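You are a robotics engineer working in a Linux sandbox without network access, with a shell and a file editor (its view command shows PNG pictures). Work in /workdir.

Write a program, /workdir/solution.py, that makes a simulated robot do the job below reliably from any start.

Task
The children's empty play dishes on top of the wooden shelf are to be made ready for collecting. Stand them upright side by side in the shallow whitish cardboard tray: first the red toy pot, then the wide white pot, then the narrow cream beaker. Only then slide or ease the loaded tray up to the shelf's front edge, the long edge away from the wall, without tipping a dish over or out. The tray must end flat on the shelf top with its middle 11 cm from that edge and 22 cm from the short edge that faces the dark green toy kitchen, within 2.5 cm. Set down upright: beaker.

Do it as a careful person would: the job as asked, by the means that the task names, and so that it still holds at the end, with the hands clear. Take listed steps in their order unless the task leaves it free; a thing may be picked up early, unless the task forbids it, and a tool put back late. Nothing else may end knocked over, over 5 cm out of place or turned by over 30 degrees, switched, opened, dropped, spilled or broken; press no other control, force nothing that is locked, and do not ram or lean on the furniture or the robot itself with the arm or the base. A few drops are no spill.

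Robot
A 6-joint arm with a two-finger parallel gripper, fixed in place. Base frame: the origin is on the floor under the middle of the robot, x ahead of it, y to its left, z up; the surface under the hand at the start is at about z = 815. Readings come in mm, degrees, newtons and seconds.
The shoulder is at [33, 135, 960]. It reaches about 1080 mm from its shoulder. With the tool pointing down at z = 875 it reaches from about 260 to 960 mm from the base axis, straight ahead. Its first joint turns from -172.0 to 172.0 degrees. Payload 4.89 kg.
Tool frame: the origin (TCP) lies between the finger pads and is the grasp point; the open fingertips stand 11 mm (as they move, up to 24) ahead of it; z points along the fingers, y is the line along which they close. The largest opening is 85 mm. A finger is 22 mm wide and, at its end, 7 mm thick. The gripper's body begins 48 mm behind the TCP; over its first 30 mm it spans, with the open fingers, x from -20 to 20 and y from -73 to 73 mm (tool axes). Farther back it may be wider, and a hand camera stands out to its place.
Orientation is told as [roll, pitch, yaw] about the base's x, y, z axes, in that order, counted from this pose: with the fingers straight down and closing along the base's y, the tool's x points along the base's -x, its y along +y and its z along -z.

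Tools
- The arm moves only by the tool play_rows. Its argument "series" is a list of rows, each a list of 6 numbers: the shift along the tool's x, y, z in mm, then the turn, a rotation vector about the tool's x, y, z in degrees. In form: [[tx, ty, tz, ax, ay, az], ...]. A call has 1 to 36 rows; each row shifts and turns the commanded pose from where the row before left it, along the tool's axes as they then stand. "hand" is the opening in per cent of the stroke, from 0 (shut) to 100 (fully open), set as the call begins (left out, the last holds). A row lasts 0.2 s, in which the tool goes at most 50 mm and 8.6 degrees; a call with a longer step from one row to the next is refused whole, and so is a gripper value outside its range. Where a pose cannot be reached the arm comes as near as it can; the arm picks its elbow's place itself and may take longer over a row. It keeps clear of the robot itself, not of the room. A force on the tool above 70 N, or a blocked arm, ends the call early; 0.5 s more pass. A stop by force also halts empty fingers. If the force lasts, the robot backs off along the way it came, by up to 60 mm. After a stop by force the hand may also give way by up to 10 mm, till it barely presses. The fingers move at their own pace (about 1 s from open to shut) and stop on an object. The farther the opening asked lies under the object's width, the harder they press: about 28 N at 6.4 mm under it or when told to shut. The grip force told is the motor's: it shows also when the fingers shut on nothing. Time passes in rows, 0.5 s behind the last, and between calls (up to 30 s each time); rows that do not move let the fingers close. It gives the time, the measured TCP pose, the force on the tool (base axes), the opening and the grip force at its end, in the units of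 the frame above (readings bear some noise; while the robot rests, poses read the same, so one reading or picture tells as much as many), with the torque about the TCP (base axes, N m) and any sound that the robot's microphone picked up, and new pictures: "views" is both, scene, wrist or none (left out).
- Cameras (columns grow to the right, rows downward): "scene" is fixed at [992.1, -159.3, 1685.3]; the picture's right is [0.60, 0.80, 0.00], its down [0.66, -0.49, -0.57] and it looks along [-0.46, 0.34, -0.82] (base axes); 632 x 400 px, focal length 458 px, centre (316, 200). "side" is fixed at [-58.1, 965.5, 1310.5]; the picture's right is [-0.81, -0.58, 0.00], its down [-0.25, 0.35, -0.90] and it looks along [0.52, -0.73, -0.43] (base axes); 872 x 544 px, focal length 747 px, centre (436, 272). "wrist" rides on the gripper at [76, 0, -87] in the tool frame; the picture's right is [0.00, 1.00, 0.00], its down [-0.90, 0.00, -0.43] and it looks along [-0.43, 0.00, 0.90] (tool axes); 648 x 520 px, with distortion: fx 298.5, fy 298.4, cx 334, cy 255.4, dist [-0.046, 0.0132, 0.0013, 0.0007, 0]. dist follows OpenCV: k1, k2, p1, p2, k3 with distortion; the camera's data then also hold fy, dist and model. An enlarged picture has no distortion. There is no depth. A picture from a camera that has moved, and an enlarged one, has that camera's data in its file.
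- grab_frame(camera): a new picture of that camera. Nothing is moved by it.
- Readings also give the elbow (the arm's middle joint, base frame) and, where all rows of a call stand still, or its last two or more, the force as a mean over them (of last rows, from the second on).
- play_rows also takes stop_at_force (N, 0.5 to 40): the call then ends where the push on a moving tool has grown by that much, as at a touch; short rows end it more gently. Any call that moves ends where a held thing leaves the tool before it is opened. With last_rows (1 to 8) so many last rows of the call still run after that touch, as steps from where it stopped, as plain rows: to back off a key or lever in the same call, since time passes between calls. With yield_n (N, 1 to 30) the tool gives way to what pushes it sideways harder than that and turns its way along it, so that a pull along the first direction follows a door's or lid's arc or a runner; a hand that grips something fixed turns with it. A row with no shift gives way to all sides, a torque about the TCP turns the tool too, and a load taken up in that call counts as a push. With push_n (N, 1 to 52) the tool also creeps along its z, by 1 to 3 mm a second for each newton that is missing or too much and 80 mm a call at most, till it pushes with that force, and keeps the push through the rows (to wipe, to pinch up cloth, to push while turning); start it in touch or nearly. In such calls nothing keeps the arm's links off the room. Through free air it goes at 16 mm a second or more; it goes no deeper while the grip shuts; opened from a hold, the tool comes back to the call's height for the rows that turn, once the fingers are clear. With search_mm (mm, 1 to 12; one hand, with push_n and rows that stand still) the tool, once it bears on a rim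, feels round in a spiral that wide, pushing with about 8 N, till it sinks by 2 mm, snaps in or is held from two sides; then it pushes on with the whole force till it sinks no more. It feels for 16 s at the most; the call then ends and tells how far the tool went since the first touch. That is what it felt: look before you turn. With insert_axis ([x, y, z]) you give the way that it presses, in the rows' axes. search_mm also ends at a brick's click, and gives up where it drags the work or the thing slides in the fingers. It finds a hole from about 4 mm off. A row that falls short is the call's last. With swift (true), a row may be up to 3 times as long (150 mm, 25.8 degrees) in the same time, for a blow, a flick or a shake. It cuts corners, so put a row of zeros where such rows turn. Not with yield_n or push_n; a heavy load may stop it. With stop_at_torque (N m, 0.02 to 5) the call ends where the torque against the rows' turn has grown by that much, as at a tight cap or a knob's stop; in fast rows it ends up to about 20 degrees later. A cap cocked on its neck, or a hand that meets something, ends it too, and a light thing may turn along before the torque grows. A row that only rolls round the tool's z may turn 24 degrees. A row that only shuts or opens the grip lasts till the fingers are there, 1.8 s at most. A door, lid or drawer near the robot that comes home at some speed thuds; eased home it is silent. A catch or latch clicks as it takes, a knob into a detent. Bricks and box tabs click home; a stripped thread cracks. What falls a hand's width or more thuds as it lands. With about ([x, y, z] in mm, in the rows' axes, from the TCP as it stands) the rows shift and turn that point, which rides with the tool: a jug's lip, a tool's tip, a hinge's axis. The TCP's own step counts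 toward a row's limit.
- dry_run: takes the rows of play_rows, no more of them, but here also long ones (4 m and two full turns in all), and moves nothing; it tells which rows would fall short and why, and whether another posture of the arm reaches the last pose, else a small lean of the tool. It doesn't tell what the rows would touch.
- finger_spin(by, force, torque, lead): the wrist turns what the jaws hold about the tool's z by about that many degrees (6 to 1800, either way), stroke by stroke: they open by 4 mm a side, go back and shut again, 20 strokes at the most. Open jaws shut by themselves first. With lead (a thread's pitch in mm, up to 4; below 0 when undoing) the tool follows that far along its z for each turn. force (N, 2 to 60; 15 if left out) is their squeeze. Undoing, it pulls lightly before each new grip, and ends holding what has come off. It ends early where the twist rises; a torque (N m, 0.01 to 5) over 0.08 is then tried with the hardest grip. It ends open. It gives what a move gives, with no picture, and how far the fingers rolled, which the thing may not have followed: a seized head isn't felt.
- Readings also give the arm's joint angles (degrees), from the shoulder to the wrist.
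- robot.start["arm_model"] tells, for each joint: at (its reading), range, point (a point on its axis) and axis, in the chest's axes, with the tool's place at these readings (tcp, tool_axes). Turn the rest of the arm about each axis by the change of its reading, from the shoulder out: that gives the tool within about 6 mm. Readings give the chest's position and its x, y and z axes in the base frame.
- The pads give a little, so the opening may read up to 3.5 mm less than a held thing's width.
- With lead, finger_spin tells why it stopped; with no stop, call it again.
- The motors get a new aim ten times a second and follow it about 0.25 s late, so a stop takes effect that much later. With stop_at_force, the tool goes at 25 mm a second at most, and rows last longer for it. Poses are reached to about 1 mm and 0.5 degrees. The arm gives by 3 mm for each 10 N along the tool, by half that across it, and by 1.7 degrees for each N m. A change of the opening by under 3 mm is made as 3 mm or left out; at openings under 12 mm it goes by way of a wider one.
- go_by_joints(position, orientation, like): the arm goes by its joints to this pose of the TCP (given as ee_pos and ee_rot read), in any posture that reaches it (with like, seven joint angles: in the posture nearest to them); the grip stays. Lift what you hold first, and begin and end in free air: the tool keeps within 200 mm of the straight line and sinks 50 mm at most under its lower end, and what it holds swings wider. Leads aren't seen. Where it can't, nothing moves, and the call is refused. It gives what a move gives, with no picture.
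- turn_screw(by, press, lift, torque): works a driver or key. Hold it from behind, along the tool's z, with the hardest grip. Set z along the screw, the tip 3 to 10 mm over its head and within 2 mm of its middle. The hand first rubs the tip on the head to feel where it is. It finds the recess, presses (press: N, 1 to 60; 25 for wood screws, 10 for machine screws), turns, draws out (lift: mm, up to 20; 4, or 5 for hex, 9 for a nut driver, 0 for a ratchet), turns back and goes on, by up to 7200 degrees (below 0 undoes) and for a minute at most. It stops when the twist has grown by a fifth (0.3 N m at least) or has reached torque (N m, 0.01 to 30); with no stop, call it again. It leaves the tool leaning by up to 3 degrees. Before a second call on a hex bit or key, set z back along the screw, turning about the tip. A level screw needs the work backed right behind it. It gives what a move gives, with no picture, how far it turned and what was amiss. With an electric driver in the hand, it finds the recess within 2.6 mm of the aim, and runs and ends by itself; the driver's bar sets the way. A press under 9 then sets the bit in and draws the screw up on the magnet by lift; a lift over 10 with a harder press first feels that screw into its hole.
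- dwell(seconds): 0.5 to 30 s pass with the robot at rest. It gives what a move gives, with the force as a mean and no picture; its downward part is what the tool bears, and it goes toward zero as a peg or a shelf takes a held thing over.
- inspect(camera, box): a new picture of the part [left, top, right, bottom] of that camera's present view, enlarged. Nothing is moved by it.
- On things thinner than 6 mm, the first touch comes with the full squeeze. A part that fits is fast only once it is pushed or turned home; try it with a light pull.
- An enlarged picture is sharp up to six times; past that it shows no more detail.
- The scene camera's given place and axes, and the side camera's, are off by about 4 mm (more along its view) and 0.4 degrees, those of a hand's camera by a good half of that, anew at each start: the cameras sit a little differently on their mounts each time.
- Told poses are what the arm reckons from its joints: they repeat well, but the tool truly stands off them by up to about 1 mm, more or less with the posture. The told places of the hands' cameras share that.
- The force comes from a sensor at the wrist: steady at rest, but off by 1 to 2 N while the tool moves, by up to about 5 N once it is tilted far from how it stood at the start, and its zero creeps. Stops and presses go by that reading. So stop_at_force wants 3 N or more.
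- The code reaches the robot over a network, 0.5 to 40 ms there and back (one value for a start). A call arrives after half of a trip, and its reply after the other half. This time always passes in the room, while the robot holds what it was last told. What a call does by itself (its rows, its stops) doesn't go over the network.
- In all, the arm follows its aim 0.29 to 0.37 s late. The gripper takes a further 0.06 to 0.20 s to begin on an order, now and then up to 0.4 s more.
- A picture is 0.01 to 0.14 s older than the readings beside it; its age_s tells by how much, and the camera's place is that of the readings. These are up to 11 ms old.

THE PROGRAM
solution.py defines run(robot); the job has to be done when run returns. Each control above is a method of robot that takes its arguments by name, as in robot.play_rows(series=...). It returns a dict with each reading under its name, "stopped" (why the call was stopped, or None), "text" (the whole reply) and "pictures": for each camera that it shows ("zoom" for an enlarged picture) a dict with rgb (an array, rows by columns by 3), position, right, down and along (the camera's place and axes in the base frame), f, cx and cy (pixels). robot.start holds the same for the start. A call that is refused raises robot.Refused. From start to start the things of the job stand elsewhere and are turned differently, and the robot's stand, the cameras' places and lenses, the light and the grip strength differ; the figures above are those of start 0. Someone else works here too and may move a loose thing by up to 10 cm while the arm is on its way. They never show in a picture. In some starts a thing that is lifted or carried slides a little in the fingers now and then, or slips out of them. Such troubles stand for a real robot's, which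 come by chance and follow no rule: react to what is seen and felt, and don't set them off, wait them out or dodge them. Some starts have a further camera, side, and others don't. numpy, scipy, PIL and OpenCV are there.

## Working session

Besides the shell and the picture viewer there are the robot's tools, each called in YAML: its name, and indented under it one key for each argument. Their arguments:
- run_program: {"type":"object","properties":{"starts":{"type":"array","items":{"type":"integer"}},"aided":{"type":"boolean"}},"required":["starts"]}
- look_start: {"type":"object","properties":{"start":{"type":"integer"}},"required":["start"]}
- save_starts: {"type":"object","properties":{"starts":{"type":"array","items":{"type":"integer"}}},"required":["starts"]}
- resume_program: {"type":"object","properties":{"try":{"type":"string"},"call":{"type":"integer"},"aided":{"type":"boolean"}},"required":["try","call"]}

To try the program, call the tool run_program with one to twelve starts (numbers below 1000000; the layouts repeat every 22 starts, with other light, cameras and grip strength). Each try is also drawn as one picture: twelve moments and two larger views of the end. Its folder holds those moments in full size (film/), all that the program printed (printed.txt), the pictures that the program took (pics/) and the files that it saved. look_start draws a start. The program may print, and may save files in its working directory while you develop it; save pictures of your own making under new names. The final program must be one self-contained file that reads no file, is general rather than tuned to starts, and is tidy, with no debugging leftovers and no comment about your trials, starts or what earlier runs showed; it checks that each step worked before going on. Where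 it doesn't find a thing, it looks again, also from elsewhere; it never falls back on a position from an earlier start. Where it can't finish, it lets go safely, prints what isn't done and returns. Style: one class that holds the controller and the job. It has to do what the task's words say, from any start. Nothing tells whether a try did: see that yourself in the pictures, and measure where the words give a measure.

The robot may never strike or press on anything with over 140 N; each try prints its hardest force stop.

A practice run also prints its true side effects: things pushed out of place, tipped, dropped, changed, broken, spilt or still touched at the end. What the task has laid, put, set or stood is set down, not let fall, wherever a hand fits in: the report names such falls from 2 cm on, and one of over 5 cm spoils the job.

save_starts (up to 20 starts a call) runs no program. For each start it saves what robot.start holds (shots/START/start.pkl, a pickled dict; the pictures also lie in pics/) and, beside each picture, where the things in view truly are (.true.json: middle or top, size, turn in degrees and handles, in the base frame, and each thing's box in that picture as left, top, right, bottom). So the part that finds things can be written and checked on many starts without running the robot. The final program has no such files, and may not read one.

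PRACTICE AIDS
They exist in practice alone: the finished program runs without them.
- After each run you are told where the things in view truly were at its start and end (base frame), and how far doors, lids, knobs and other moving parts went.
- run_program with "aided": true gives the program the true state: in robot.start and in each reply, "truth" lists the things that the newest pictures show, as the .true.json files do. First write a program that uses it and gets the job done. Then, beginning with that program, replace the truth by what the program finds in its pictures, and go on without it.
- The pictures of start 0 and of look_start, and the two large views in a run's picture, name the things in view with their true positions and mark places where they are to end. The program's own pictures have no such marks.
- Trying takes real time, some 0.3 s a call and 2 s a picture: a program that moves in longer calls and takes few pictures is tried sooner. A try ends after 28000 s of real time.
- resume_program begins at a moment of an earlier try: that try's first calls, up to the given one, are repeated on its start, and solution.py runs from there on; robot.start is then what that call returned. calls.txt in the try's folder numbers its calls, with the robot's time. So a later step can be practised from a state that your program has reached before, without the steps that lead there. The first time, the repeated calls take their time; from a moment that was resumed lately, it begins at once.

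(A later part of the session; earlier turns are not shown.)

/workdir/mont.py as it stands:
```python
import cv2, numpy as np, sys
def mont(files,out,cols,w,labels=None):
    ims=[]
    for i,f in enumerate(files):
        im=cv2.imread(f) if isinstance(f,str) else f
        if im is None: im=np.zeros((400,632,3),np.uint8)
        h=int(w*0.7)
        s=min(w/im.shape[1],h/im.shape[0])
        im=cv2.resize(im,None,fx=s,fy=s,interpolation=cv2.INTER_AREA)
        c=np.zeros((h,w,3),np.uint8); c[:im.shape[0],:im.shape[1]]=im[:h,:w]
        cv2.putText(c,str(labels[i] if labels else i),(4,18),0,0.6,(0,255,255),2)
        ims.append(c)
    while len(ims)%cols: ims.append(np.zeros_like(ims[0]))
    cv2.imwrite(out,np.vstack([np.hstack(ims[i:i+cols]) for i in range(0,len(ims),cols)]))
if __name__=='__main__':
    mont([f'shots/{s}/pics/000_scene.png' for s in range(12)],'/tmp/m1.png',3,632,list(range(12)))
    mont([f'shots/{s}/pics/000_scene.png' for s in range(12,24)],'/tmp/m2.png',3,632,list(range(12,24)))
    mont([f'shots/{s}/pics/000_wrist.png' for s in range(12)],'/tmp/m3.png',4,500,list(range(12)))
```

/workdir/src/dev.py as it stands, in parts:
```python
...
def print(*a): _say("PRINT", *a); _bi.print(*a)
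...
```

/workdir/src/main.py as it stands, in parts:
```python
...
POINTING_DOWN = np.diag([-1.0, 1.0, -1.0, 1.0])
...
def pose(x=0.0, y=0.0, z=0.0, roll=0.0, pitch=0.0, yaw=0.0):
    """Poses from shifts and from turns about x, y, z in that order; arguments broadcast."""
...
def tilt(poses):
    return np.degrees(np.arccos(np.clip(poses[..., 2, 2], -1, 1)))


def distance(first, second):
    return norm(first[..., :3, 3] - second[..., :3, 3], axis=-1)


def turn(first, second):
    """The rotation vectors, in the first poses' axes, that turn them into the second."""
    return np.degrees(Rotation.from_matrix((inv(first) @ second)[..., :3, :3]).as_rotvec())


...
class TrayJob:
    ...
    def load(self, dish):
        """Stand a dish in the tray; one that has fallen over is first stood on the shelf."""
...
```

run_program:
  starts: [0,1,2,3,4,5,6,7,8,9,10,11]
  aided: true

```text
start 0: the program ran to its end; ended at 183 s after 108 calls; force stops 0; side effects: none; picture: runs/009_start0/film.png
truly, at the start (base frame, mm): toy pot middle [613.0, 54.0, 840.0], turned 42.0 degrees; white pairs tray middle [734.0, 310.0, 831.0], turned -45.0 degrees; white oil pot middle [520.0, 253.0, 850.0], turned -144.0 degrees; white beaker middle [501.0, 405.0, 858.0], turned -153.0 degrees; pine shelf top top [578.0, 342.0, 815.0], turned -45.0 degrees
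truly, at the end (base frame, mm): toy pot middle [414.0, 296.0, 844.0], turned 30.0 degrees; white pairs tray middle [376.0, 376.0, 831.0], turned -45.0 degrees; white oil pot middle [378.0, 402.0, 854.0], turned -165.0 degrees; white beaker middle [279.0, 418.0, 862.0], turned -152.0 degrees; pine shelf top top [578.0, 342.0, 815.0], turned -45.0 degrees
Setback: test drop.
Done: the dishes stand in the tray, and the tray is at the front edge.

start 1: the program ran to its end; ended at 197 s after 108 calls; force stops 0; side effects: none; picture: runs/009_start1/film.png
truly, at the start (base frame, mm): toy pot middle [736.0, 66.0, 840.0], turned 168.0 degrees; white pairs tray middle [803.0, 321.0, 831.0], turned -45.0 degrees; white oil pot middle [523.0, 218.0, 850.0], turned -75.0 degrees; white beaker middle [486.0, 431.0, 858.0], turned 17.0 degrees; pine shelf top top [613.0, 377.0, 815.0], turned -45.0 degrees
truly, at the end (base frame, mm): toy pot middle [442.0, 327.0, 844.0], turned -153.0 degrees; white pairs tray middle [410.0, 407.0, 831.0], turned -45.0 degrees; white oil pot middle [407.0, 437.0, 854.0], turned -95.0 degrees; white beaker middle [309.0, 451.0, 862.0], turned 13.0 degrees; pine shelf top top [613.0, 377.0, 815.0], turned -45.0 degrees
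Setback: test drop.
Done: the dishes stand in the tray, and the tray is at the front edge.

start 2: the program ran to its end; ended at 207 s after 114 calls; force stops 0; side effects: none; picture: runs/009_start2/film.png
truly, at the start (base frame, mm): toy pot middle [621.0, 45.0, 840.0], turned 38.0 degrees; white pairs tray middle [677.0, 304.0, 831.0], turned -45.0 degrees; white oil pot middle [460.0, 209.0, 850.0], turned -33.0 degrees; white beaker middle [455.0, 420.0, 858.0], turned 108.0 degrees; pine shelf top top [578.0, 342.0, 815.0], turned -45.0 degrees
truly, at the end (base frame, mm): toy pot middle [408.0, 300.0, 844.0], turned 29.0 degrees; white pairs tray middle [374.0, 378.0, 831.0], turned -45.0 degrees; white oil pot middle [377.0, 406.0, 854.0], turned -33.0 degrees; white beaker middle [276.0, 424.0, 862.0], turned -133.0 degrees; pine shelf top top [578.0, 342.0, 815.0], turned -45.0 degrees
Setback: test drop.
Setback: the cream beaker has moved.
Setback: the hand fell short (stopped in row 6: the arm was blocked (hand on something outside); the commanded pose is now the measured one).
Done: the dishes stand in the tray, and the tray is at the front edge.

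start 3: the program ran to its end; ended at 205 s after 116 calls; force stops 0; side effects: none; picture: runs/009_start3/film.png
truly, at the start (base frame, mm): toy pot middle [642.0, 204.0, 840.0], turned 125.0 degrees; white pairs tray middle [786.0, 376.0, 831.0], turned -45.0 degrees; white oil pot middle [489.0, 325.0, 850.0], turned -149.0 degrees; white beaker middle [540.0, 451.0, 858.0], turned 62.0 degrees; pine shelf top top [613.0, 448.0, 815.0], turned -45.0 degrees
truly, at the end (base frame, mm): toy pot middle [440.0, 397.0, 844.0], turned -151.0 degrees; white pairs tray middle [406.0, 480.0, 831.0], turned -45.0 degrees; white oil pot middle [406.0, 503.0, 854.0], turned -156.0 degrees; white beaker middle [308.0, 520.0, 862.0], turned 14.0 degrees; pine shelf top top [613.0, 448.0, 815.0], turned -45.0 degrees
Setback: test drop.
Setback: the white pot has moved.
Done: the dishes stand in the tray, and the tray is at the front edge.

start 4: the program ran to its end; ended at 190 s after 107 calls; force stops 0; side effects: none; picture: runs/009_start4/film.png
truly, at the start (base frame, mm): toy pot middle [699.0, 114.0, 840.0], turned -65.0 degrees; white pairs tray middle [719.0, 360.0, 831.0], turned -45.0 degrees; white oil pot middle [501.0, 287.0, 850.0], turned 102.0 degrees; white beaker middle [527.0, 523.0, 858.0], turned -125.0 degrees; pine shelf top top [648.0, 342.0, 815.0], turned -45.0 degrees
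truly, at the end (base frame, mm): toy pot middle [484.0, 296.0, 844.0], turned -149.0 degrees; white pairs tray middle [445.0, 378.0, 831.0], turned -45.0 degrees; white oil pot middle [448.0, 401.0, 854.0], turned 101.0 degrees; white beaker middle [348.0, 417.0, 862.0], turned -124.0 degrees; pine shelf top top [648.0, 342.0, 815.0], turned -45.0 degrees
Setback: test drop.
Done: the dishes stand in the tray, and the tray is at the front edge.

start 5: the program ran to its end; ended at 264 s after 126 calls; force stops 0; side effects: toy cup tipped; picture: runs/009_start5/film.png
truly, at the start (base frame, mm): toy pot middle [729.0, 8.0, 840.0], turned -45.0 degrees; white pairs tray middle [871.0, 173.0, 831.0], turned -45.0 degrees; white oil pot middle [571.0, 175.0, 850.0], turned -76.0 degrees; white beaker middle [583.0, 375.0, 858.0], turned 7.0 degrees; pine shelf top top [648.0, 342.0, 815.0], turned -45.0 degrees
truly, at the end (base frame, mm): toy pot middle [905.0, 93.0, 844.0], turned 44.0 degrees; white pairs tray middle [871.0, 173.0, 831.0], turned -45.0 degrees; white oil pot middle [873.0, 201.0, 854.0], turned -58.0 degrees; white beaker middle [769.0, 186.0, 846.0], turned 39.0 degrees; pine shelf top top [648.0, 342.0, 815.0], turned -45.0 degrees
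Setback: test drop.
Setback: the cream beaker has moved.
Setback: the cream beaker has moved.
Setback: the cream beaker has moved.
Setback: the cream beaker has moved.
Setback: the cream beaker has moved.
Setback: the cream beaker has moved.
Setback: the cream beaker has moved.
Setback: the cream beaker has moved.
Setback: the cream beaker has moved.
Setback: the cream beaker has moved.
Setback: the cream beaker has moved.
Setback: the cream beaker has moved.
Setback: the cream beaker has moved.
Not done: loading the cream beaker, sliding the tray.

start 6: the program ran to its end; ended at 195 s after 107 calls; force stops 0; side effects: none; picture: runs/009_start6/film.png
truly, at the start (base frame, mm): toy pot middle [682.0, 91.0, 840.0], turned -142.0 degrees; white pairs tray middle [821.0, 268.0, 831.0], turned -45.0 degrees; white oil pot middle [559.0, 184.0, 850.0], turned -114.0 degrees; white beaker middle [509.0, 333.0, 858.0], turned -156.0 degrees; pine shelf top top [578.0, 413.0, 815.0], turned -45.0 degrees
truly, at the end (base frame, mm): toy pot middle [396.0, 388.0, 844.0], turned -151.0 degrees; white pairs tray middle [377.0, 448.0, 831.0], turned -45.0 degrees; white oil pot middle [360.0, 495.0, 854.0], turned -123.0 degrees; white beaker middle [269.0, 486.0, 862.0], turned -157.0 degrees; pine shelf top top [578.0, 413.0, 815.0], turned -45.0 degrees
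Setback: test drop.
Done: the dishes stand in the tray, and the tray is at the front edge.

start 7: the program ran to its end; ended at 252 s after 131 calls; force stops 0; side effects: none; picture: runs/009_start7/film.png
truly, at the start (base frame, mm): toy pot middle [614.0, 192.0, 840.0], turned 69.0 degrees; white pairs tray middle [739.0, 375.0, 831.0], turned -45.0 degrees; white oil pot middle [470.0, 267.0, 850.0], turned 31.0 degrees; white beaker middle [443.0, 416.0, 858.0], turned 104.0 degrees; pine shelf top top [613.0, 377.0, 815.0], turned -45.0 degrees
truly, at the end (base frame, mm): toy pot middle [447.0, 326.0, 844.0], turned 28.0 degrees; white pairs tray middle [409.0, 411.0, 831.0], turned -45.0 degrees; white oil pot middle [410.0, 437.0, 854.0], turned 33.0 degrees; white beaker middle [310.0, 451.0, 862.0], turned -85.0 degrees; pine shelf top top [613.0, 377.0, 815.0], turned -45.0 degrees
Setback: the white pot has moved.
Setback: test drop.
Setback: the cream beaker has moved.
Setback: the cream beaker has moved.
Setback: the cream beaker has moved.
Setback: the hand fell short (None).
Done: the dishes stand in the tray, and the tray is at the front edge.

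start 8: the program ran to its end; ended at 209 s after 115 calls; force stops 0; side effects: toy cup tipped; picture: runs/009_start8/film.png
truly, at the start (base frame, mm): toy pot middle [733.0, 91.0, 840.0], turned -174.0 degrees; white pairs tray middle [827.0, 327.0, 831.0], turned -45.0 degrees; white oil pot middle [583.0, 203.0, 850.0], turned -45.0 degrees; white beaker middle [537.0, 310.0, 858.0], turned -169.0 degrees; pine shelf top top [613.0, 377.0, 815.0], turned -45.0 degrees
truly, at the end (base frame, mm): toy pot middle [864.0, 249.0, 844.0], turned -144.0 degrees; white pairs tray middle [827.0, 327.0, 831.0], turned -45.0 degrees; white oil pot middle [825.0, 360.0, 854.0], turned -40.0 degrees; white beaker middle [616.0, 254.0, 842.0], turned 142.0 degrees; pine shelf top top [613.0, 377.0, 815.0], turned -45.0 degrees
Setback: the red toy pot has moved.
Setback: test drop.
Setback: the hand fell short (None).
Setback: the hand fell short (None).
Setback: the hand fell short (None).
Setback: the hand fell short (None).
Setback: the hand fell short (None).
Setback: the hand fell short (None).
Setback: the hand fell short (None).
Setback: the hand fell short (None).
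Setback: the hand fell short (None).
Setback: the hand fell short (None).
Setback: the hand fell short (None).
Setback: the hand fell short (None).
Not done: loading the cream beaker, sliding the tray.

start 9: the program ran to its end; ended at 196 s after 109 calls; force stops 0; side effects: none; picture: runs/009_start9/film.png
truly, at the start (base frame, mm): toy pot middle [723.0, 80.0, 840.0], turned 168.0 degrees; white pairs tray middle [841.0, 261.0, 831.0], turned -45.0 degrees; white oil pot middle [590.0, 266.0, 850.0], turned 132.0 degrees; white beaker middle [524.0, 360.0, 858.0], turned -89.0 degrees; pine shelf top top [613.0, 377.0, 815.0], turned -45.0 degrees
truly, at the end (base frame, mm): toy pot middle [448.0, 334.0, 844.0], turned -152.0 degrees; white pairs tray middle [413.0, 411.0, 831.0], turned -45.0 degrees; white oil pot middle [413.0, 444.0, 854.0], turned 145.0 degrees; white beaker middle [313.0, 457.0, 862.0], turned -90.0 degrees; pine shelf top top [613.0, 377.0, 815.0], turned -45.0 degrees
Setback: test drop.
Done: the dishes stand in the tray, and the tray is at the front edge.

start 10: the program ran to its end; ended at 188 s after 83 calls; force stops 0; side effects: none; picture: runs/009_start10/film.png
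truly, at the start (base frame, mm): toy pot middle [652.0, 165.0, 840.0], turned 134.0 degrees; white pairs tray middle [752.0, 380.0, 831.0], turned -45.0 degrees; white oil pot middle [543.0, 276.0, 850.0], turned 95.0 degrees; white beaker middle [437.0, 414.0, 858.0], turned 81.0 degrees; pine shelf top top [648.0, 412.0, 815.0], turned -45.0 degrees
truly, at the end (base frame, mm): toy pot middle [791.0, 294.0, 844.0], turned -153.0 degrees; white pairs tray middle [752.0, 380.0, 831.0], turned -45.0 degrees; white oil pot middle [668.0, 361.0, 869.0], turned 125.0 degrees; white beaker middle [437.0, 414.0, 858.0], turned 81.0 degrees; pine shelf top top [648.0, 412.0, 815.0], turned -45.0 degrees
Setback: test drop.
Setback: the hand fell short (None).
Setback: the hand fell short (None).
Setback: the hand fell short (None).
Setback: the hand fell short (None).
Setback: the hand fell short (None).
Setback: the hand fell short (None).
Setback: the hand fell short (None).
Setback: the hand fell short (None).
Setback: the hand fell short (None).
Setback: the hand fell short (None).
Setback: the hand fell short (None).
Setback: the hand fell short (None).
Setback: the hand fell short (None).
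Setback: the hand fell short (None).
Not done: loading the white pot, loading the cream beaker, sliding the tray.

start 11: the program ran to its end; ended at 297 s after 157 calls; force stops 0; side effects: none; picture: runs/009_start11/film.png
truly, at the start (base frame, mm): toy pot middle [694.0, 166.0, 840.0], turned 120.0 degrees; white pairs tray middle [840.0, 356.0, 831.0], turned -45.0 degrees; white oil pot middle [569.0, 267.0, 850.0], turned -114.0 degrees; white beaker middle [609.0, 416.0, 858.0], turned -171.0 degrees; pine shelf top top [648.0, 412.0, 815.0], turned -45.0 degrees
truly, at the end (base frame, mm): toy pot middle [480.0, 370.0, 844.0], turned -142.0 degrees; white pairs tray middle [446.0, 449.0, 831.0], turned -45.0 degrees; white oil pot middle [446.0, 478.0, 854.0], turned -148.0 degrees; white beaker middle [345.0, 494.0, 862.0], turned 123.0 degrees; pine shelf top top [648.0, 412.0, 815.0], turned -45.0 degrees
Setback: the white pot has moved.
Setback: test drop.
Setback: the cream beaker has moved.
Setback: the cream beaker has moved.
Setback: the cream beaker has moved.
Setback: the cream beaker slipped out of the fingers.
Setback: the cream beaker has moved.
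Setback: the cream beaker has moved.
Done: the dishes stand in the tray, and the tray is at the front edge.
```

```bash
cd /workdir && export OMP_NUM_THREADS=1 OPENBLAS_NUM_THREADS=1; for s in 5 8 10; do echo "=== $s"; n=$(python tr.py runs/009_start$s | grep -n "test drop" | cut -d: -f1); python tr.py runs/009_start$s | sed -n "$((n-4)),$((n+32))p" | cut -c1-220; done
```

```text
=== 5
   spot [-100.  -40.    4.] 0 gap 21.2
54 play_rows 12 {} 91.4 [743.8, 238.7, 930.4] [0.1, 0.3, 30.2] [0.0, 0.0, -0.1] 58.7  <cream beaker: [743.0, 238.0, 902.0] tilt 1>
55 play_rows 1 {'hand': 100.0} 92.8 [744.5, 239.2, 931.4] [0.1, 0.3, 30.2] [0.1, -0.2, 0.1] 85.1  <cream beaker: [750.0, 234.0, 888.0] tilt 8>
56 play_rows 1 {'hand': 100.0} 93.7 [744.5, 239.2, 931.4] [0.1, 0.3, 30.2] [0.1, -0.2, 0.3] 85.1
PRINT Setback: test drop.
57 play_rows 5 {} 95.3 [744.1, 238.9, 1004.3] [0.1, 0.3, 30.2] [0.3, 0.3, 0.0] 85.1  <cream beaker: [769.0, 186.0, 846.0] tilt 86>
58 play_rows 5 {'hand': 100.0} 97.0 [694.7, 176.2, 1174.8] [0.0, -0.1, 44.8] [0.2, 0.2, -0.3] 85.1
59 grab_frame 0 {'camera': 'wrist'}
      tray (275,37,0) h0 t0 score 0.85 clear 1 d 0  err [-0.  1.  0.] 0
      red toy pot (357,4,4) h89 t0 score 0.75 clear 1 d 1  err [-0. -0.  0.] 0
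      white pot (258,59,4) h15 t0 score 0.72 clear 1 d 1  err [1. 0. 0.] 0
      cream beaker (221,-32,11) h0 t19 score 0.37 clear 1  err [  1. -21.  21.] 0
60 play_rows 9 {'hand': 100.0} 101.5 [463.3, 411.9, 1144.4] [-0.2, 0.0, 44.8] [0.5, 0.2, -0.2] 85.1
61 grab_frame 0 {'camera': 'wrist'}
      cream beaker (147,-18,23) h-15 t56 score 0.57 clear 1  err [-13.   7.  16.] 0
62 play_rows 14 {'hand': 100.0} 110.3 [810.6, 72.9, 948.8] [51.4, -26.9, 44.2] [-2.9, -0.1, -2.3] 85.1
63 grab_frame 0 {'camera': 'wrist'}
      confirm cream beaker score 0.17 d 13.2 t 51
PRINT Setback: the cream beaker has moved.
64 play_rows 4 {} 112.4 [829.3, 30.8, 980.1] [51.2, -26.9, 44.3] [-2.2, -0.1, -2.6] 85.1
65 play_rows 8 {'hand': 100.0} 114.8 [696.3, 175.4, 1175.5] [0.2, -0.3, 45.0] [0.4, 0.2, 0.4] 85.1
66 grab_frame 0 {'camera': 'wrist'}
      tray (273,38,0) h0 t0 score 0.89 clear 1 d 2  err [-1.  3.  0.] 0
      red toy pot (356,5,4) h89 t0 score 0.72 clear 1 d 2  err [-0.  2.  0.] 0
      white pot (257,59,4) h15 t0 score 0.71 clear 1 d 1  err [0. 1. 0.] 0
      cream beaker (165,-15,19) h-17 t41 score 0.48 clear 1 d 18  err [-8.  1. 20.] 0
67 play_rows 6 {'hand': 100.0} 121.7 [779.3, 84.4, 985.0] [24.8, -34.1, 61.4] [-1.4, -0.1, -1.6] 85.1
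68 grab_frame 0 {'camera': 'wrist'}
      red toy pot (354,6,4) h90 t0 score 0.69 clear 1 d 2  err [-1.  3.  0.] 1
      confirm cream beaker score 0.17 d 29.7 t 71
PRINT Setback: the cream beaker has moved.
69 play_rows 2 {} 124.0 [781.7, 71.7, 1000.0] [24.7, -33.9, 61.4] [-1.7, 0.3, -1.9] 85.1
70 play_rows 6 {'hand': 100.0} 125.9 [695.6, 176.2, 1175.4] [-0.3, -0.2, 44.8] [0.2, -0.1, -0.5] 85.1
71 grab_frame 0 {'camera': 'wrist'}
      tray (275,37,0) h0 t0 score 0.90 clear 1 d 2  err [-1.  1.  0.] 0
      red toy pot (356,4,4) h89 t0 score 0.75 clear 1 d 3  err [-1.  0.  0.] 0
      white pot (258,57,4) h15 t0 score 0.71 clear 1 d 2  err [-0. -0.  0.] 0
=== 8
   route 2
63 play_rows 10 {} 102.6 [679.6, 319.6, 931.0] [0.2, -0.4, -14.7] [-0.4, 0.7, -0.2] 58.3  <cream beaker: [682.0, 319.0, 903.0] tilt 1>
64 play_rows 1 {'hand': 100.0} 103.8 [679.6, 319.5, 931.0] [0.2, -0.4, -14.7] [-0.3, 0.5, 0.1] 85.1  <cream beaker: [676.0, 313.0, 888.0] tilt 9>
65 play_rows 1 {'hand': 100.0} 104.7 [679.6, 319.5, 931.0] [0.2, -0.4, -14.7] [-0.2, 0.6, 0.0] 85.1
PRINT Setback: test drop.
66 play_rows 5 {} 106.3 [679.0, 319.5, 1005.0] [0.2, -0.4, -14.7] [0.2, 0.5, -0.9] 85.1  <cream beaker: [616.0, 254.0, 842.0] tilt 85>
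67 play_rows 8 {'hand': 100.0} 108.6 [658.0, 211.8, 1175.0] [0.0, -0.1, 45.2] [0.0, 0.3, -0.9] 85.1
68 grab_frame 0 {'camera': 'wrist'}
      tray (188,116,0) h0 t0 score 0.78 clear 1 d 2  err [-1.  0.  0.] 1
      red toy pot (271,88,4) h80 t0 score 0.75 clear 1 d 2  err [ 1. -1.  0.] -1
      white pot (165,140,4) h0 t0 score 0.64 clear 1 d 1  err [2. 1. 0.] 0
      cream beaker (78,-119,17) h-2 t47 score 0.44 clear 1  err [-4. -5. 19.] 0
69 play_rows 7 {'hand': 100.0} 113.9 [705.6, 274.8, 1007.1] [27.7, 26.9, 68.9] [-0.7, -0.5, -0.1] 85.1
PRINT Setback: the hand fell short (None).
70 play_rows 6 {'hand': 100.0} 116.0 [657.3, 210.3, 1174.5] [0.2, 0.0, 45.1] [0.8, 0.8, -1.1] 85.1
71 grab_frame 0 {'camera': 'wrist'}
      tray (188,117,0) h0 t0 score 0.77 clear 1 d 1  err [1. 0. 0.] 1
      red toy pot (272,88,4) h80 t0 score 0.68 clear 1 d 1  err [ 2. -1.  0.] -1
      white pot (166,141,4) h0 t0 score 0.60 clear 1 d 2  err [4. 0. 0.] 0
      cream beaker (82,-125,24) h-6 t86 score 0.62 clear 1 d 10  err [-0.  2.  0.] 0
   route 2
72 play_rows 10 {'hand': 100.0} 121.2 [694.9, 332.9, 949.2] [-9.0, 39.9, 31.0] [-1.7, -1.1, -1.0] 85.1
73 grab_frame 0 {'camera': 'wrist'}
      cream beaker (84,-118,61) h-15 t113 score 0.58 clear 1 d 38  err [ 1.  6. 18.] 0
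      confirm cream beaker score 0.64 d 1.2 t 114
   route 2
74 play_rows 7 {} 125.4 [659.2, 286.5, 880.9] [16.7, 56.9, 51.0] [-2.8, -2.4, 0.7] 85.1
PRINT Setback: the hand fell short (None).
75 play_rows 9 {} 126.3 [659.2, 286.4, 881.0] [16.7, 56.9, 51.0] [-2.5, -2.5, 0.4] 85.1
   route 2
76 play_rows 9 {'hand': 100.0} 128.9 [658.9, 210.3, 1174.9] [0.2, -0.1, 45.5] [-0.2, 0.6, -0.5] 85.1
77 grab_frame 0 {'camera': 'wrist'}
      tray (186,117,0) h0 t0 score 0.80 clear 1 d 2  err [-1.  2.  0.] 0
      red toy pot (272,87,4) h80 t0 score 0.72 clear 1 d 1  err [ 2. -2.  0.] -1
      white pot (165,142,4) h0 t0 score 0.61 clear 1 d 1  err [4. 1. 0.] 0
      cream beaker (85,-130,46) h-12 t101 score 0.65 clear 1 d 19  err [-3. -2. 11.] 0
   route 2
=== 10
   spot [-20.  20.   4.] 0 gap 58.4
38 play_rows 8 {} 63.3 [643.0, 387.5, 928.5] [-2.4, -0.3, 30.4] [-0.1, -0.5, -0.5] 5.5  <white pot: [666.0, 349.0, 895.0] tilt 0>
39 play_rows 1 {'hand': 35.294117647058826} 64.5 [642.9, 387.5, 928.5] [-2.4, -0.3, 30.4] [0.0, -0.6, -0.2] 30.0  <white pot: [668.0, 361.0, 870.0] tilt 32>
40 play_rows 1 {'hand': 35.294117647058826} 65.4 [642.9, 387.5, 928.5] [-2.4, -0.3, 30.4] [-0.2, -0.7, -0.3] 30.0
PRINT Setback: test drop.
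41 play_rows 6 {} 67.3 [641.3, 390.0, 1005.5] [-2.4, -0.3, 30.4] [0.1, 0.1, -0.8] 30.0
42 play_rows 5 {'hand': 100.0} 69.1 [602.7, 338.4, 1175.6] [-0.2, 0.2, 45.0] [0.0, -0.1, -0.1] 84.8
43 grab_frame 0 {'camera': 'wrist'}
      tray (97,48,0) h0 t0 score 0.82 clear 1 d 1  err [ 1. -4.  0.] 0
      red toy pot (183,14,4) h71 t0 score 0.76 clear 1 d 0  err [-0. -3.  0.] -1
      white pot (51,-42,26) h-1 t31 score 0.80 clear 1  err [ 1. -4.  2.] 0
      cream beaker (-149,-148,0) h0 t0 score 0.89 clear 1 d 2  err [ 4. -4. -0.] 0
44 play_rows 9 {'hand': 35.294117647058826} 77.6 [703.1, 370.8, 1048.5] [-21.8, 13.5, -11.7] [-0.6, 0.3, -0.7] 30.4
PRINT Setback: the hand fell short (None).
45 play_rows 8 {'hand': 100.0} 80.1 [603.4, 336.6, 1174.5] [0.1, 0.1, 45.3] [0.3, -0.2, -0.7] 84.8
46 grab_frame 0 {'camera': 'wrist'}
      tray (96,48,0) h-0 t0 score 0.88 clear 1 d 0  err [ 1. -4.  0.] 0
      red toy pot (183,14,4) h71 t0 score 0.78 clear 1 d 0  err [-0. -3.  0.] -1
      white pot (51,-43,26) h-1 t31 score 0.78 clear 1 d 0  err [ 1. -4.  2.] 0
      cream beaker (-149,-148,0) h0 t0 score 0.85 clear 1 d 1  err [ 4. -5. -0.] 0
47 play_rows 6 {'hand': 35.294117647058826} 85.9 [670.5, 420.6, 1043.5] [10.0, 23.8, 72.7] [-1.6, -0.4, -0.2] 30.4
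PRINT Setback: the hand fell short (None).
48 play_rows 5 {'hand': 100.0} 87.7 [602.4, 337.1, 1174.8] [0.2, 0.2, 45.5] [0.3, 0.2, -1.0] 85.2
49 grab_frame 0 {'camera': 'wrist'}
      tray (97,48,0) h0 t0 score 0.88 clear 1 d 1  err [ 1. -4.  0.] 0
      red toy pot (184,15,4) h71 t0 score 0.78 clear 1 d 1  err [ 0. -3.  0.] -1
      white pot (51,-42,26) h-1 t31 score 0.78 clear 1 d 0  err [ 1. -4.  2.] 0
      cream beaker (-149,-148,0) h0 t0 score 0.84 clear 1 d 0  err [ 4. -5. -0.] 0
50 play_rows 6 {'hand': 35.294117647058826} 92.9 [672.3, 424.2, 1042.5] [3.5, 24.9, 57.7] [-0.7, -0.3, -0.8] 30.4
PRINT Setback: the hand fell short (None).
51 play_rows 5 {'hand': 100.0} 94.8 [603.0, 336.3, 1175.4] [0.1, -0.2, 45.4] [-0.1, -0.1, -0.3] 85.2
52 grab_frame 0 {'camera': 'wrist'}
      tray (97,48,0) h-0 t0 score 0.90 clear 1 d 1  err [ 1. -5.  0.] 0
      red toy pot (183,14,4) h71 t0 score 0.74 clear 1 d 1  err [-0. -4.  0.] -1
      white pot (51,-43,26) h-0 t31 score 0.76 clear 1 d 1  err [ 1. -4.  2.] 0
      cream beaker (-149,-148,0) h0 t0 score 0.88 clear 1 d 0  err [ 4. -4. -0.] 0
53 play_rows 9 {'hand': 35.294117647058826} 101.6 [703.5, 370.7, 1048.7] [-22.2, 13.2, -11.5] [-0.9, 0.3, -0.8] 30.0
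```

```bash
cd /workdir && export OMP_NUM_THREADS=1; cat > fs.py <<'EOF'
from rp import *
def tool(x): return pose(*x['ee_pos'],*x['ee_rot'])@POINTING_DOWN
for d in sys.argv[1:]:
    L=pickle.load(open(d+'/log.pkl','rb')); P=tool(L[0])
    for i,x in enumerate(L[1:],1):
        if x['call']!='play_rows': continue
        Q=P.copy()
        for r in x['args']['series']:
            S=np.eye(4); S[:3,3]=r[:3]; S[:3,:3]=Rotation.from_rotvec(r[3:],degrees=True).as_matrix(); Q=Q@S
        R=tool(x)
        if (distance(Q,R)>4 or norm(turn(Q,R))>2) and 'stop_at_force' not in x['args']: print(d[-8:],i,'from',P[:3,3],tilt(P@POINTING_DOWN).round(),'err',(R-Q)[:3,3],turn(Q,R),'tilt',tilt(R@POINTING_DOWN).round(),x['joint angles'],x['text'].split('\n')[0][:150])
        P=R
EOF
python fs.py runs/009_start10 runs/009_start8 runs/009_start7 runs/009_start2 | cut -c1-330 | awk 'NR<5||NR>14'; python - <<'EOF'
import pickle
L=pickle.load(open('/workdir/runs/009_start10/log.pkl','rb')); print(L[44]['text']); print(L[0]['arm_model'])
EOF
```

```text
_start10 44 from [ 602.7  338.4 1175.6] 0.0 err [-14.54  -4.63  15.02] [-2.07 -3.16 -6.69] tilt 25.0 [23.0, 63.5, 0.0, 3.0, 43.1, 100.5, 34.3] clock: 77.6
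_start10 47 from [ 603.4  336.6 1174.5] 0.0 err [-11.31 -13.27  20.89] [ 0.82 -4.37  3.94] tilt 26.0 [27.2, 64.2, 0.0, 2.2, 42.3, 99.3, -41.4] clock: 85.9
_start10 50 from [ 602.4  337.1 1174.8] 0.0 err [-14.37 -18.78  25.44] [ 0.3  -5.21  2.62] tilt 25.0 [27.4, 64.2, 0.0, 2.3, 43.0, 99.2, -27.7] clock: 92.9
_start10 53 from [ 603.   336.3 1175.4] 0.0 err [-12.98  -5.61  15.06] [-1.87 -3.11 -6.6 ] tilt 26.0 [23.2, 63.8, 0.0, 2.3, 42.8, 101.0, 34.3] clock: 101.6
9_start8 69 from [ 658.   211.8 1175. ] 0.0 err [-12.87 -16.73  38.18] [ 5.2  -7.26  3.97] tilt 38.0 [13.4, 67.3, 0.0, 2.4, 32.1, 93.8, -47.5] clock: 113.9
9_start8 74 from [694.9 332.9 949.2] 41.0 err [-5.08 -5.47  3.29] [ 0.35 -0.43  0.79] tilt 58.0 [18.1, 79.4, 0.0, 2.7, 24.4, 101.3, -17.6] clock: 125.4
9_start8 75 from [659.2 286.5 880.9] 58.0 err [-90.38 -55.04 -64.81] [0. 0. 0.] tilt 58.0 [18.0, 79.6, 0.0, 2.3, 24.1, 101.3, -17.6] clock: 126.3
9_start8 78 from [ 658.9  210.3 1174.9] 0.0 err [-30.13 -48.17  30.73] [ 0.06 -7.17 -0.97] tilt 49.0 [19.8, 72.3, 0.0, 2.7, 28.5, 106.9, -11.8] clock: 133.4
9_start8 79 from [682.4 291.5 958.9] 49.0 err [-25.22 -23.33 -29.21] [-0.08  0.    0.07] tilt 49.0 [19.8, 72.4, 0.0, 2.3, 28.3, 106.9, -11.9] clock: 134.3
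9_start8 82 from [ 657.1  211.  1174.3] 0.0 err [-40.39 -52.96  37.12] [ 1.88 -8.26 -0.08] tilt 48.0 [15.3, 71.1, 0.0, 3.7, 28.0, 100.2, -23.6] clock: 141.8
9_start8 83 from [687.1 266.3 964.5] 48.0 err [-26.25 -14.9  -26.06] [-0.  0.  0.] tilt 48.0 [15.3, 71.3, 0.0, 3.2, 27.6, 100.2, -23.7] clock: 142.7
9_start8 86 from [ 657.6  211.8 1174.2] 0.0 err [-28.45 -48.76  30.98] [ 0.09 -7.31 -0.72] tilt 49.0 [19.7, 72.7, 0.0, 1.8, 28.2, 106.9, -12.3] clock: 150.1
9_start8 87 from [683.9 290.9 959.3] 49.0 err [-25.52 -23.44 -29.48] [-0.1  0.   0. ] tilt 49.0 [19.7, 72.9, 0.0, 1.2, 27.8, 106.9, -12.3] clock: 150.9
9_start8 90 from [ 657.1  212.6 1175.4] 0.0 err [-26.16 -45.32  27.72] [-0.03 -6.69 -0.51] tilt 49.0 [20.9, 71.4, 0.0, 4.9, 30.3, 108.1, -14.2] clock: 160.2
9_start8 91 from [681.2 300.5 956.8] 49.0 err [-25.49 -25.69 -31.74] [ 0.  0. -0.] tilt 49.0 [20.9, 71.4, 0.0, 4.9, 30.3, 108.1, -14.2] clock: 161.1
9_start8 94 from [ 657.3  211.4 1175.9] 0.0 err [-32.3  -27.68  30.4 ] [ 0.1  -6.98 -1.  ] tilt 47.0 [20.6, 72.2, 0.0, 1.6, 29.2, 105.1, -12.2] clock: 168.9
9_start8 95 from [679.  309.  962.3] 47.0 err [-23.27 -21.18 -28.4 ] [-0.1 -0.  -0. ] tilt 47.0 [20.6, 72.3, 0.0, 1.3, 28.9, 105.1, -12.2] clock: 169.8
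9_start8 98 from [ 657.4  211.1 1175.7] 0.0 err [-29.2  -25.3   43.93] [  0.27 -10.03  -0.85] tilt 44.0 [20.7, 71.3, 0.0, 1.1, 30.1, 104.8, -13.2] clock: 176.3
9_start8 99 from [682.5 312.5 974.8] 44.0 err [-15.89 -13.98 -20.43] [-0.1 -0.1  0. ] tilt 44.0 [20.7, 71.2, 0.0, 1.1, 30.1, 104.8, -13.2] clock: 177.1
9_start8 102 from [ 658.4  210.9 1174.2] 0.0 err [-30.66 -48.12  31.  ] [-0.06 -6.98 -0.69] tilt 49.0 [19.4, 72.9, 0.0, 1.2, 27.7, 106.2, -12.8] clock: 183.9
9_start8 103 from [682.8 289.8 959.8] 49.0 err [-25.35 -22.46 -29.32] [-0.1 -0.  -0. ] tilt 49.0 [19.4, 72.9, 0.0, 1.1, 27.6, 106.2, -12.8] clock: 184.9
9_start8 106 from [ 657.5  211.3 1174.2] 0.0 err [-28.59 -46.05  29.02] [ 0.22 -6.6  -0.77] tilt 48.0 [19.2, 72.9, 0.0, 1.1, 28.0, 105.9, -12.8] clock: 193.0
9_start8 107 from [684.6 289.7 959.3] 48.0 err [-26.23 -22.4  -29.65] [-0.03 -0.   -0.07] tilt 48.0 [19.2, 72.8, 0.0, 1.1, 27.9, 105.9, -12.8] clock: 193.8
9_start8 110 from [ 657.3  211.9 1175. ] 0.0 err [-30.86 -50.15  32.76] [ 0.15 -7.7  -0.53] tilt 48.0 [19.4, 70.5, 0.0, 5.9, 30.3, 106.4, -13.2] clock: 201.2
9_start8 111 from [683.  289.3 960.7] 48.0 err [-24.93 -22.29 -28.95] [-0.1 -0.  -0. ] tilt 48.0 [19.4, 70.9, 0.0, 5.1, 29.7, 106.4, -13.2] clock: 202.1
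9_start8 114 from [ 658.8  211.5 1175.2] 0.0 err [-24.37 -24.77  24.56] [ 0.09 -5.77  0.06] tilt 46.0 [21.9, 70.2, 0.0, 6.2, 32.8, 107.2, -15.9] clock: 208.6
9_start8 115 from [680.7 317.3 959.1] 46.0 err [-23.3  -23.95 -30.16] [ 0.  0. -0.] tilt 46.0 [21.9, 70.6, 0.0, 5.3, 32.3, 107.1, -15.9] clock: 209.5
9_start7 98 from [463.8 495.5 876.5] 46.0 err [-2.84 -5.95 -6.41] [ 0.33 -0.1   0.07] tilt 46.0 [48.6, 73.6, 0.0, 1.1, 32.0, 108.5, -19.1] clock: 186.2
9_start7 99 from [482.1 565.8 946.5] 46.0 err [-11.   -40.87 -39.71] [ 0.  0. -0.] tilt 46.0 [48.6, 73.5, 0.0, 1.2, 32.0, 108.6, -19.1] clock: 187.1
9_start2 81 from [426.5 463.6 883.1] 46.0 err [-12.21 -14.49  -1.27] [-0.24  0.6  -0.34] tilt 47.0 [49.3, 52.7, 0.0, 40.7, 49.7, 108.2, -18.4] clock: 140.9
9_start2 82 from [434.7 525.7 958.1] 47.0 err [-15.38 -29.23 -17.26] [-0.45  0.5  -0.13] tilt 47.0 [49.8, 53.3, 0.0, 37.7, 46.4, 107.7, -18.0] clock: 142.9
clock: 77.6
ee_pos: [703.1, 370.8, 1048.5]
ee_rot: [-21.8, 13.5, -11.7]
force: [-0.6, 0.3, -0.7]
wrist_torque: [-0.09, -0.03, 0.07]
gripper_width: 30.4
finger_force: 0.0
joint angles: [23.0, 63.5, 0.0, 3.0, 43.1, 100.5, 34.3]
elbow: [407.0, 155.1, 1150.0]
out of reach, approached as far as the arm can: row 9 (row 9: joint 3 at its end (1 is at the shoulder); short by 21.0 mm and 8.0 degrees)
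joints allow a turn about the tool's z of: [140.0, -200.0]
chest position: [0.1, 0.1, 959.9]
chest axes: [[1.0, 0.0, 0.0], [0.0, 1.0, 0.0], [0.0, 0.0, 1.0]]
{'at': [-10.1, 10.28, 0.0, 84.87, 95.15, 90.0, -10.1], 'range': [[-170.0, 170.0], [-95.0, 112.0], [0.0, 0.0], [2.0, 164.0], [-66.0, 273.0], [-170.0, 170.0], [-175.0, 175.0]], 'point': [[60.0, 0.0, 0.0], [84.2, 135.9, 0.0], [84.2, 135.9, 0.0], [135.9, -6.4, 418.2], [520.3, -74.9, 382.9], [542.6, 50.1, 382.9], [641.0, 32.6, 282.9]], 'axis': [[0.0, 0.0, 1.0], [0.1754, 0.9845, 0.0], [0.0, 0.0, 0.0], [0.1754, 0.9845, 0.0], [-0.1754, -0.9845, 0.0], [-0.9845, 0.1754, 0.0002], [-0.0002, 0.0, -1.0]], 'slides': [False, False, False, False, False, False, False], 'tcp': [641.0, 32.6, 140.9], 'tool_axes': [[-1.0, 0.0, 0.0002], [0.0, 1.0, 0.0], [-0.0002, 0.0, -1.0]]}
```

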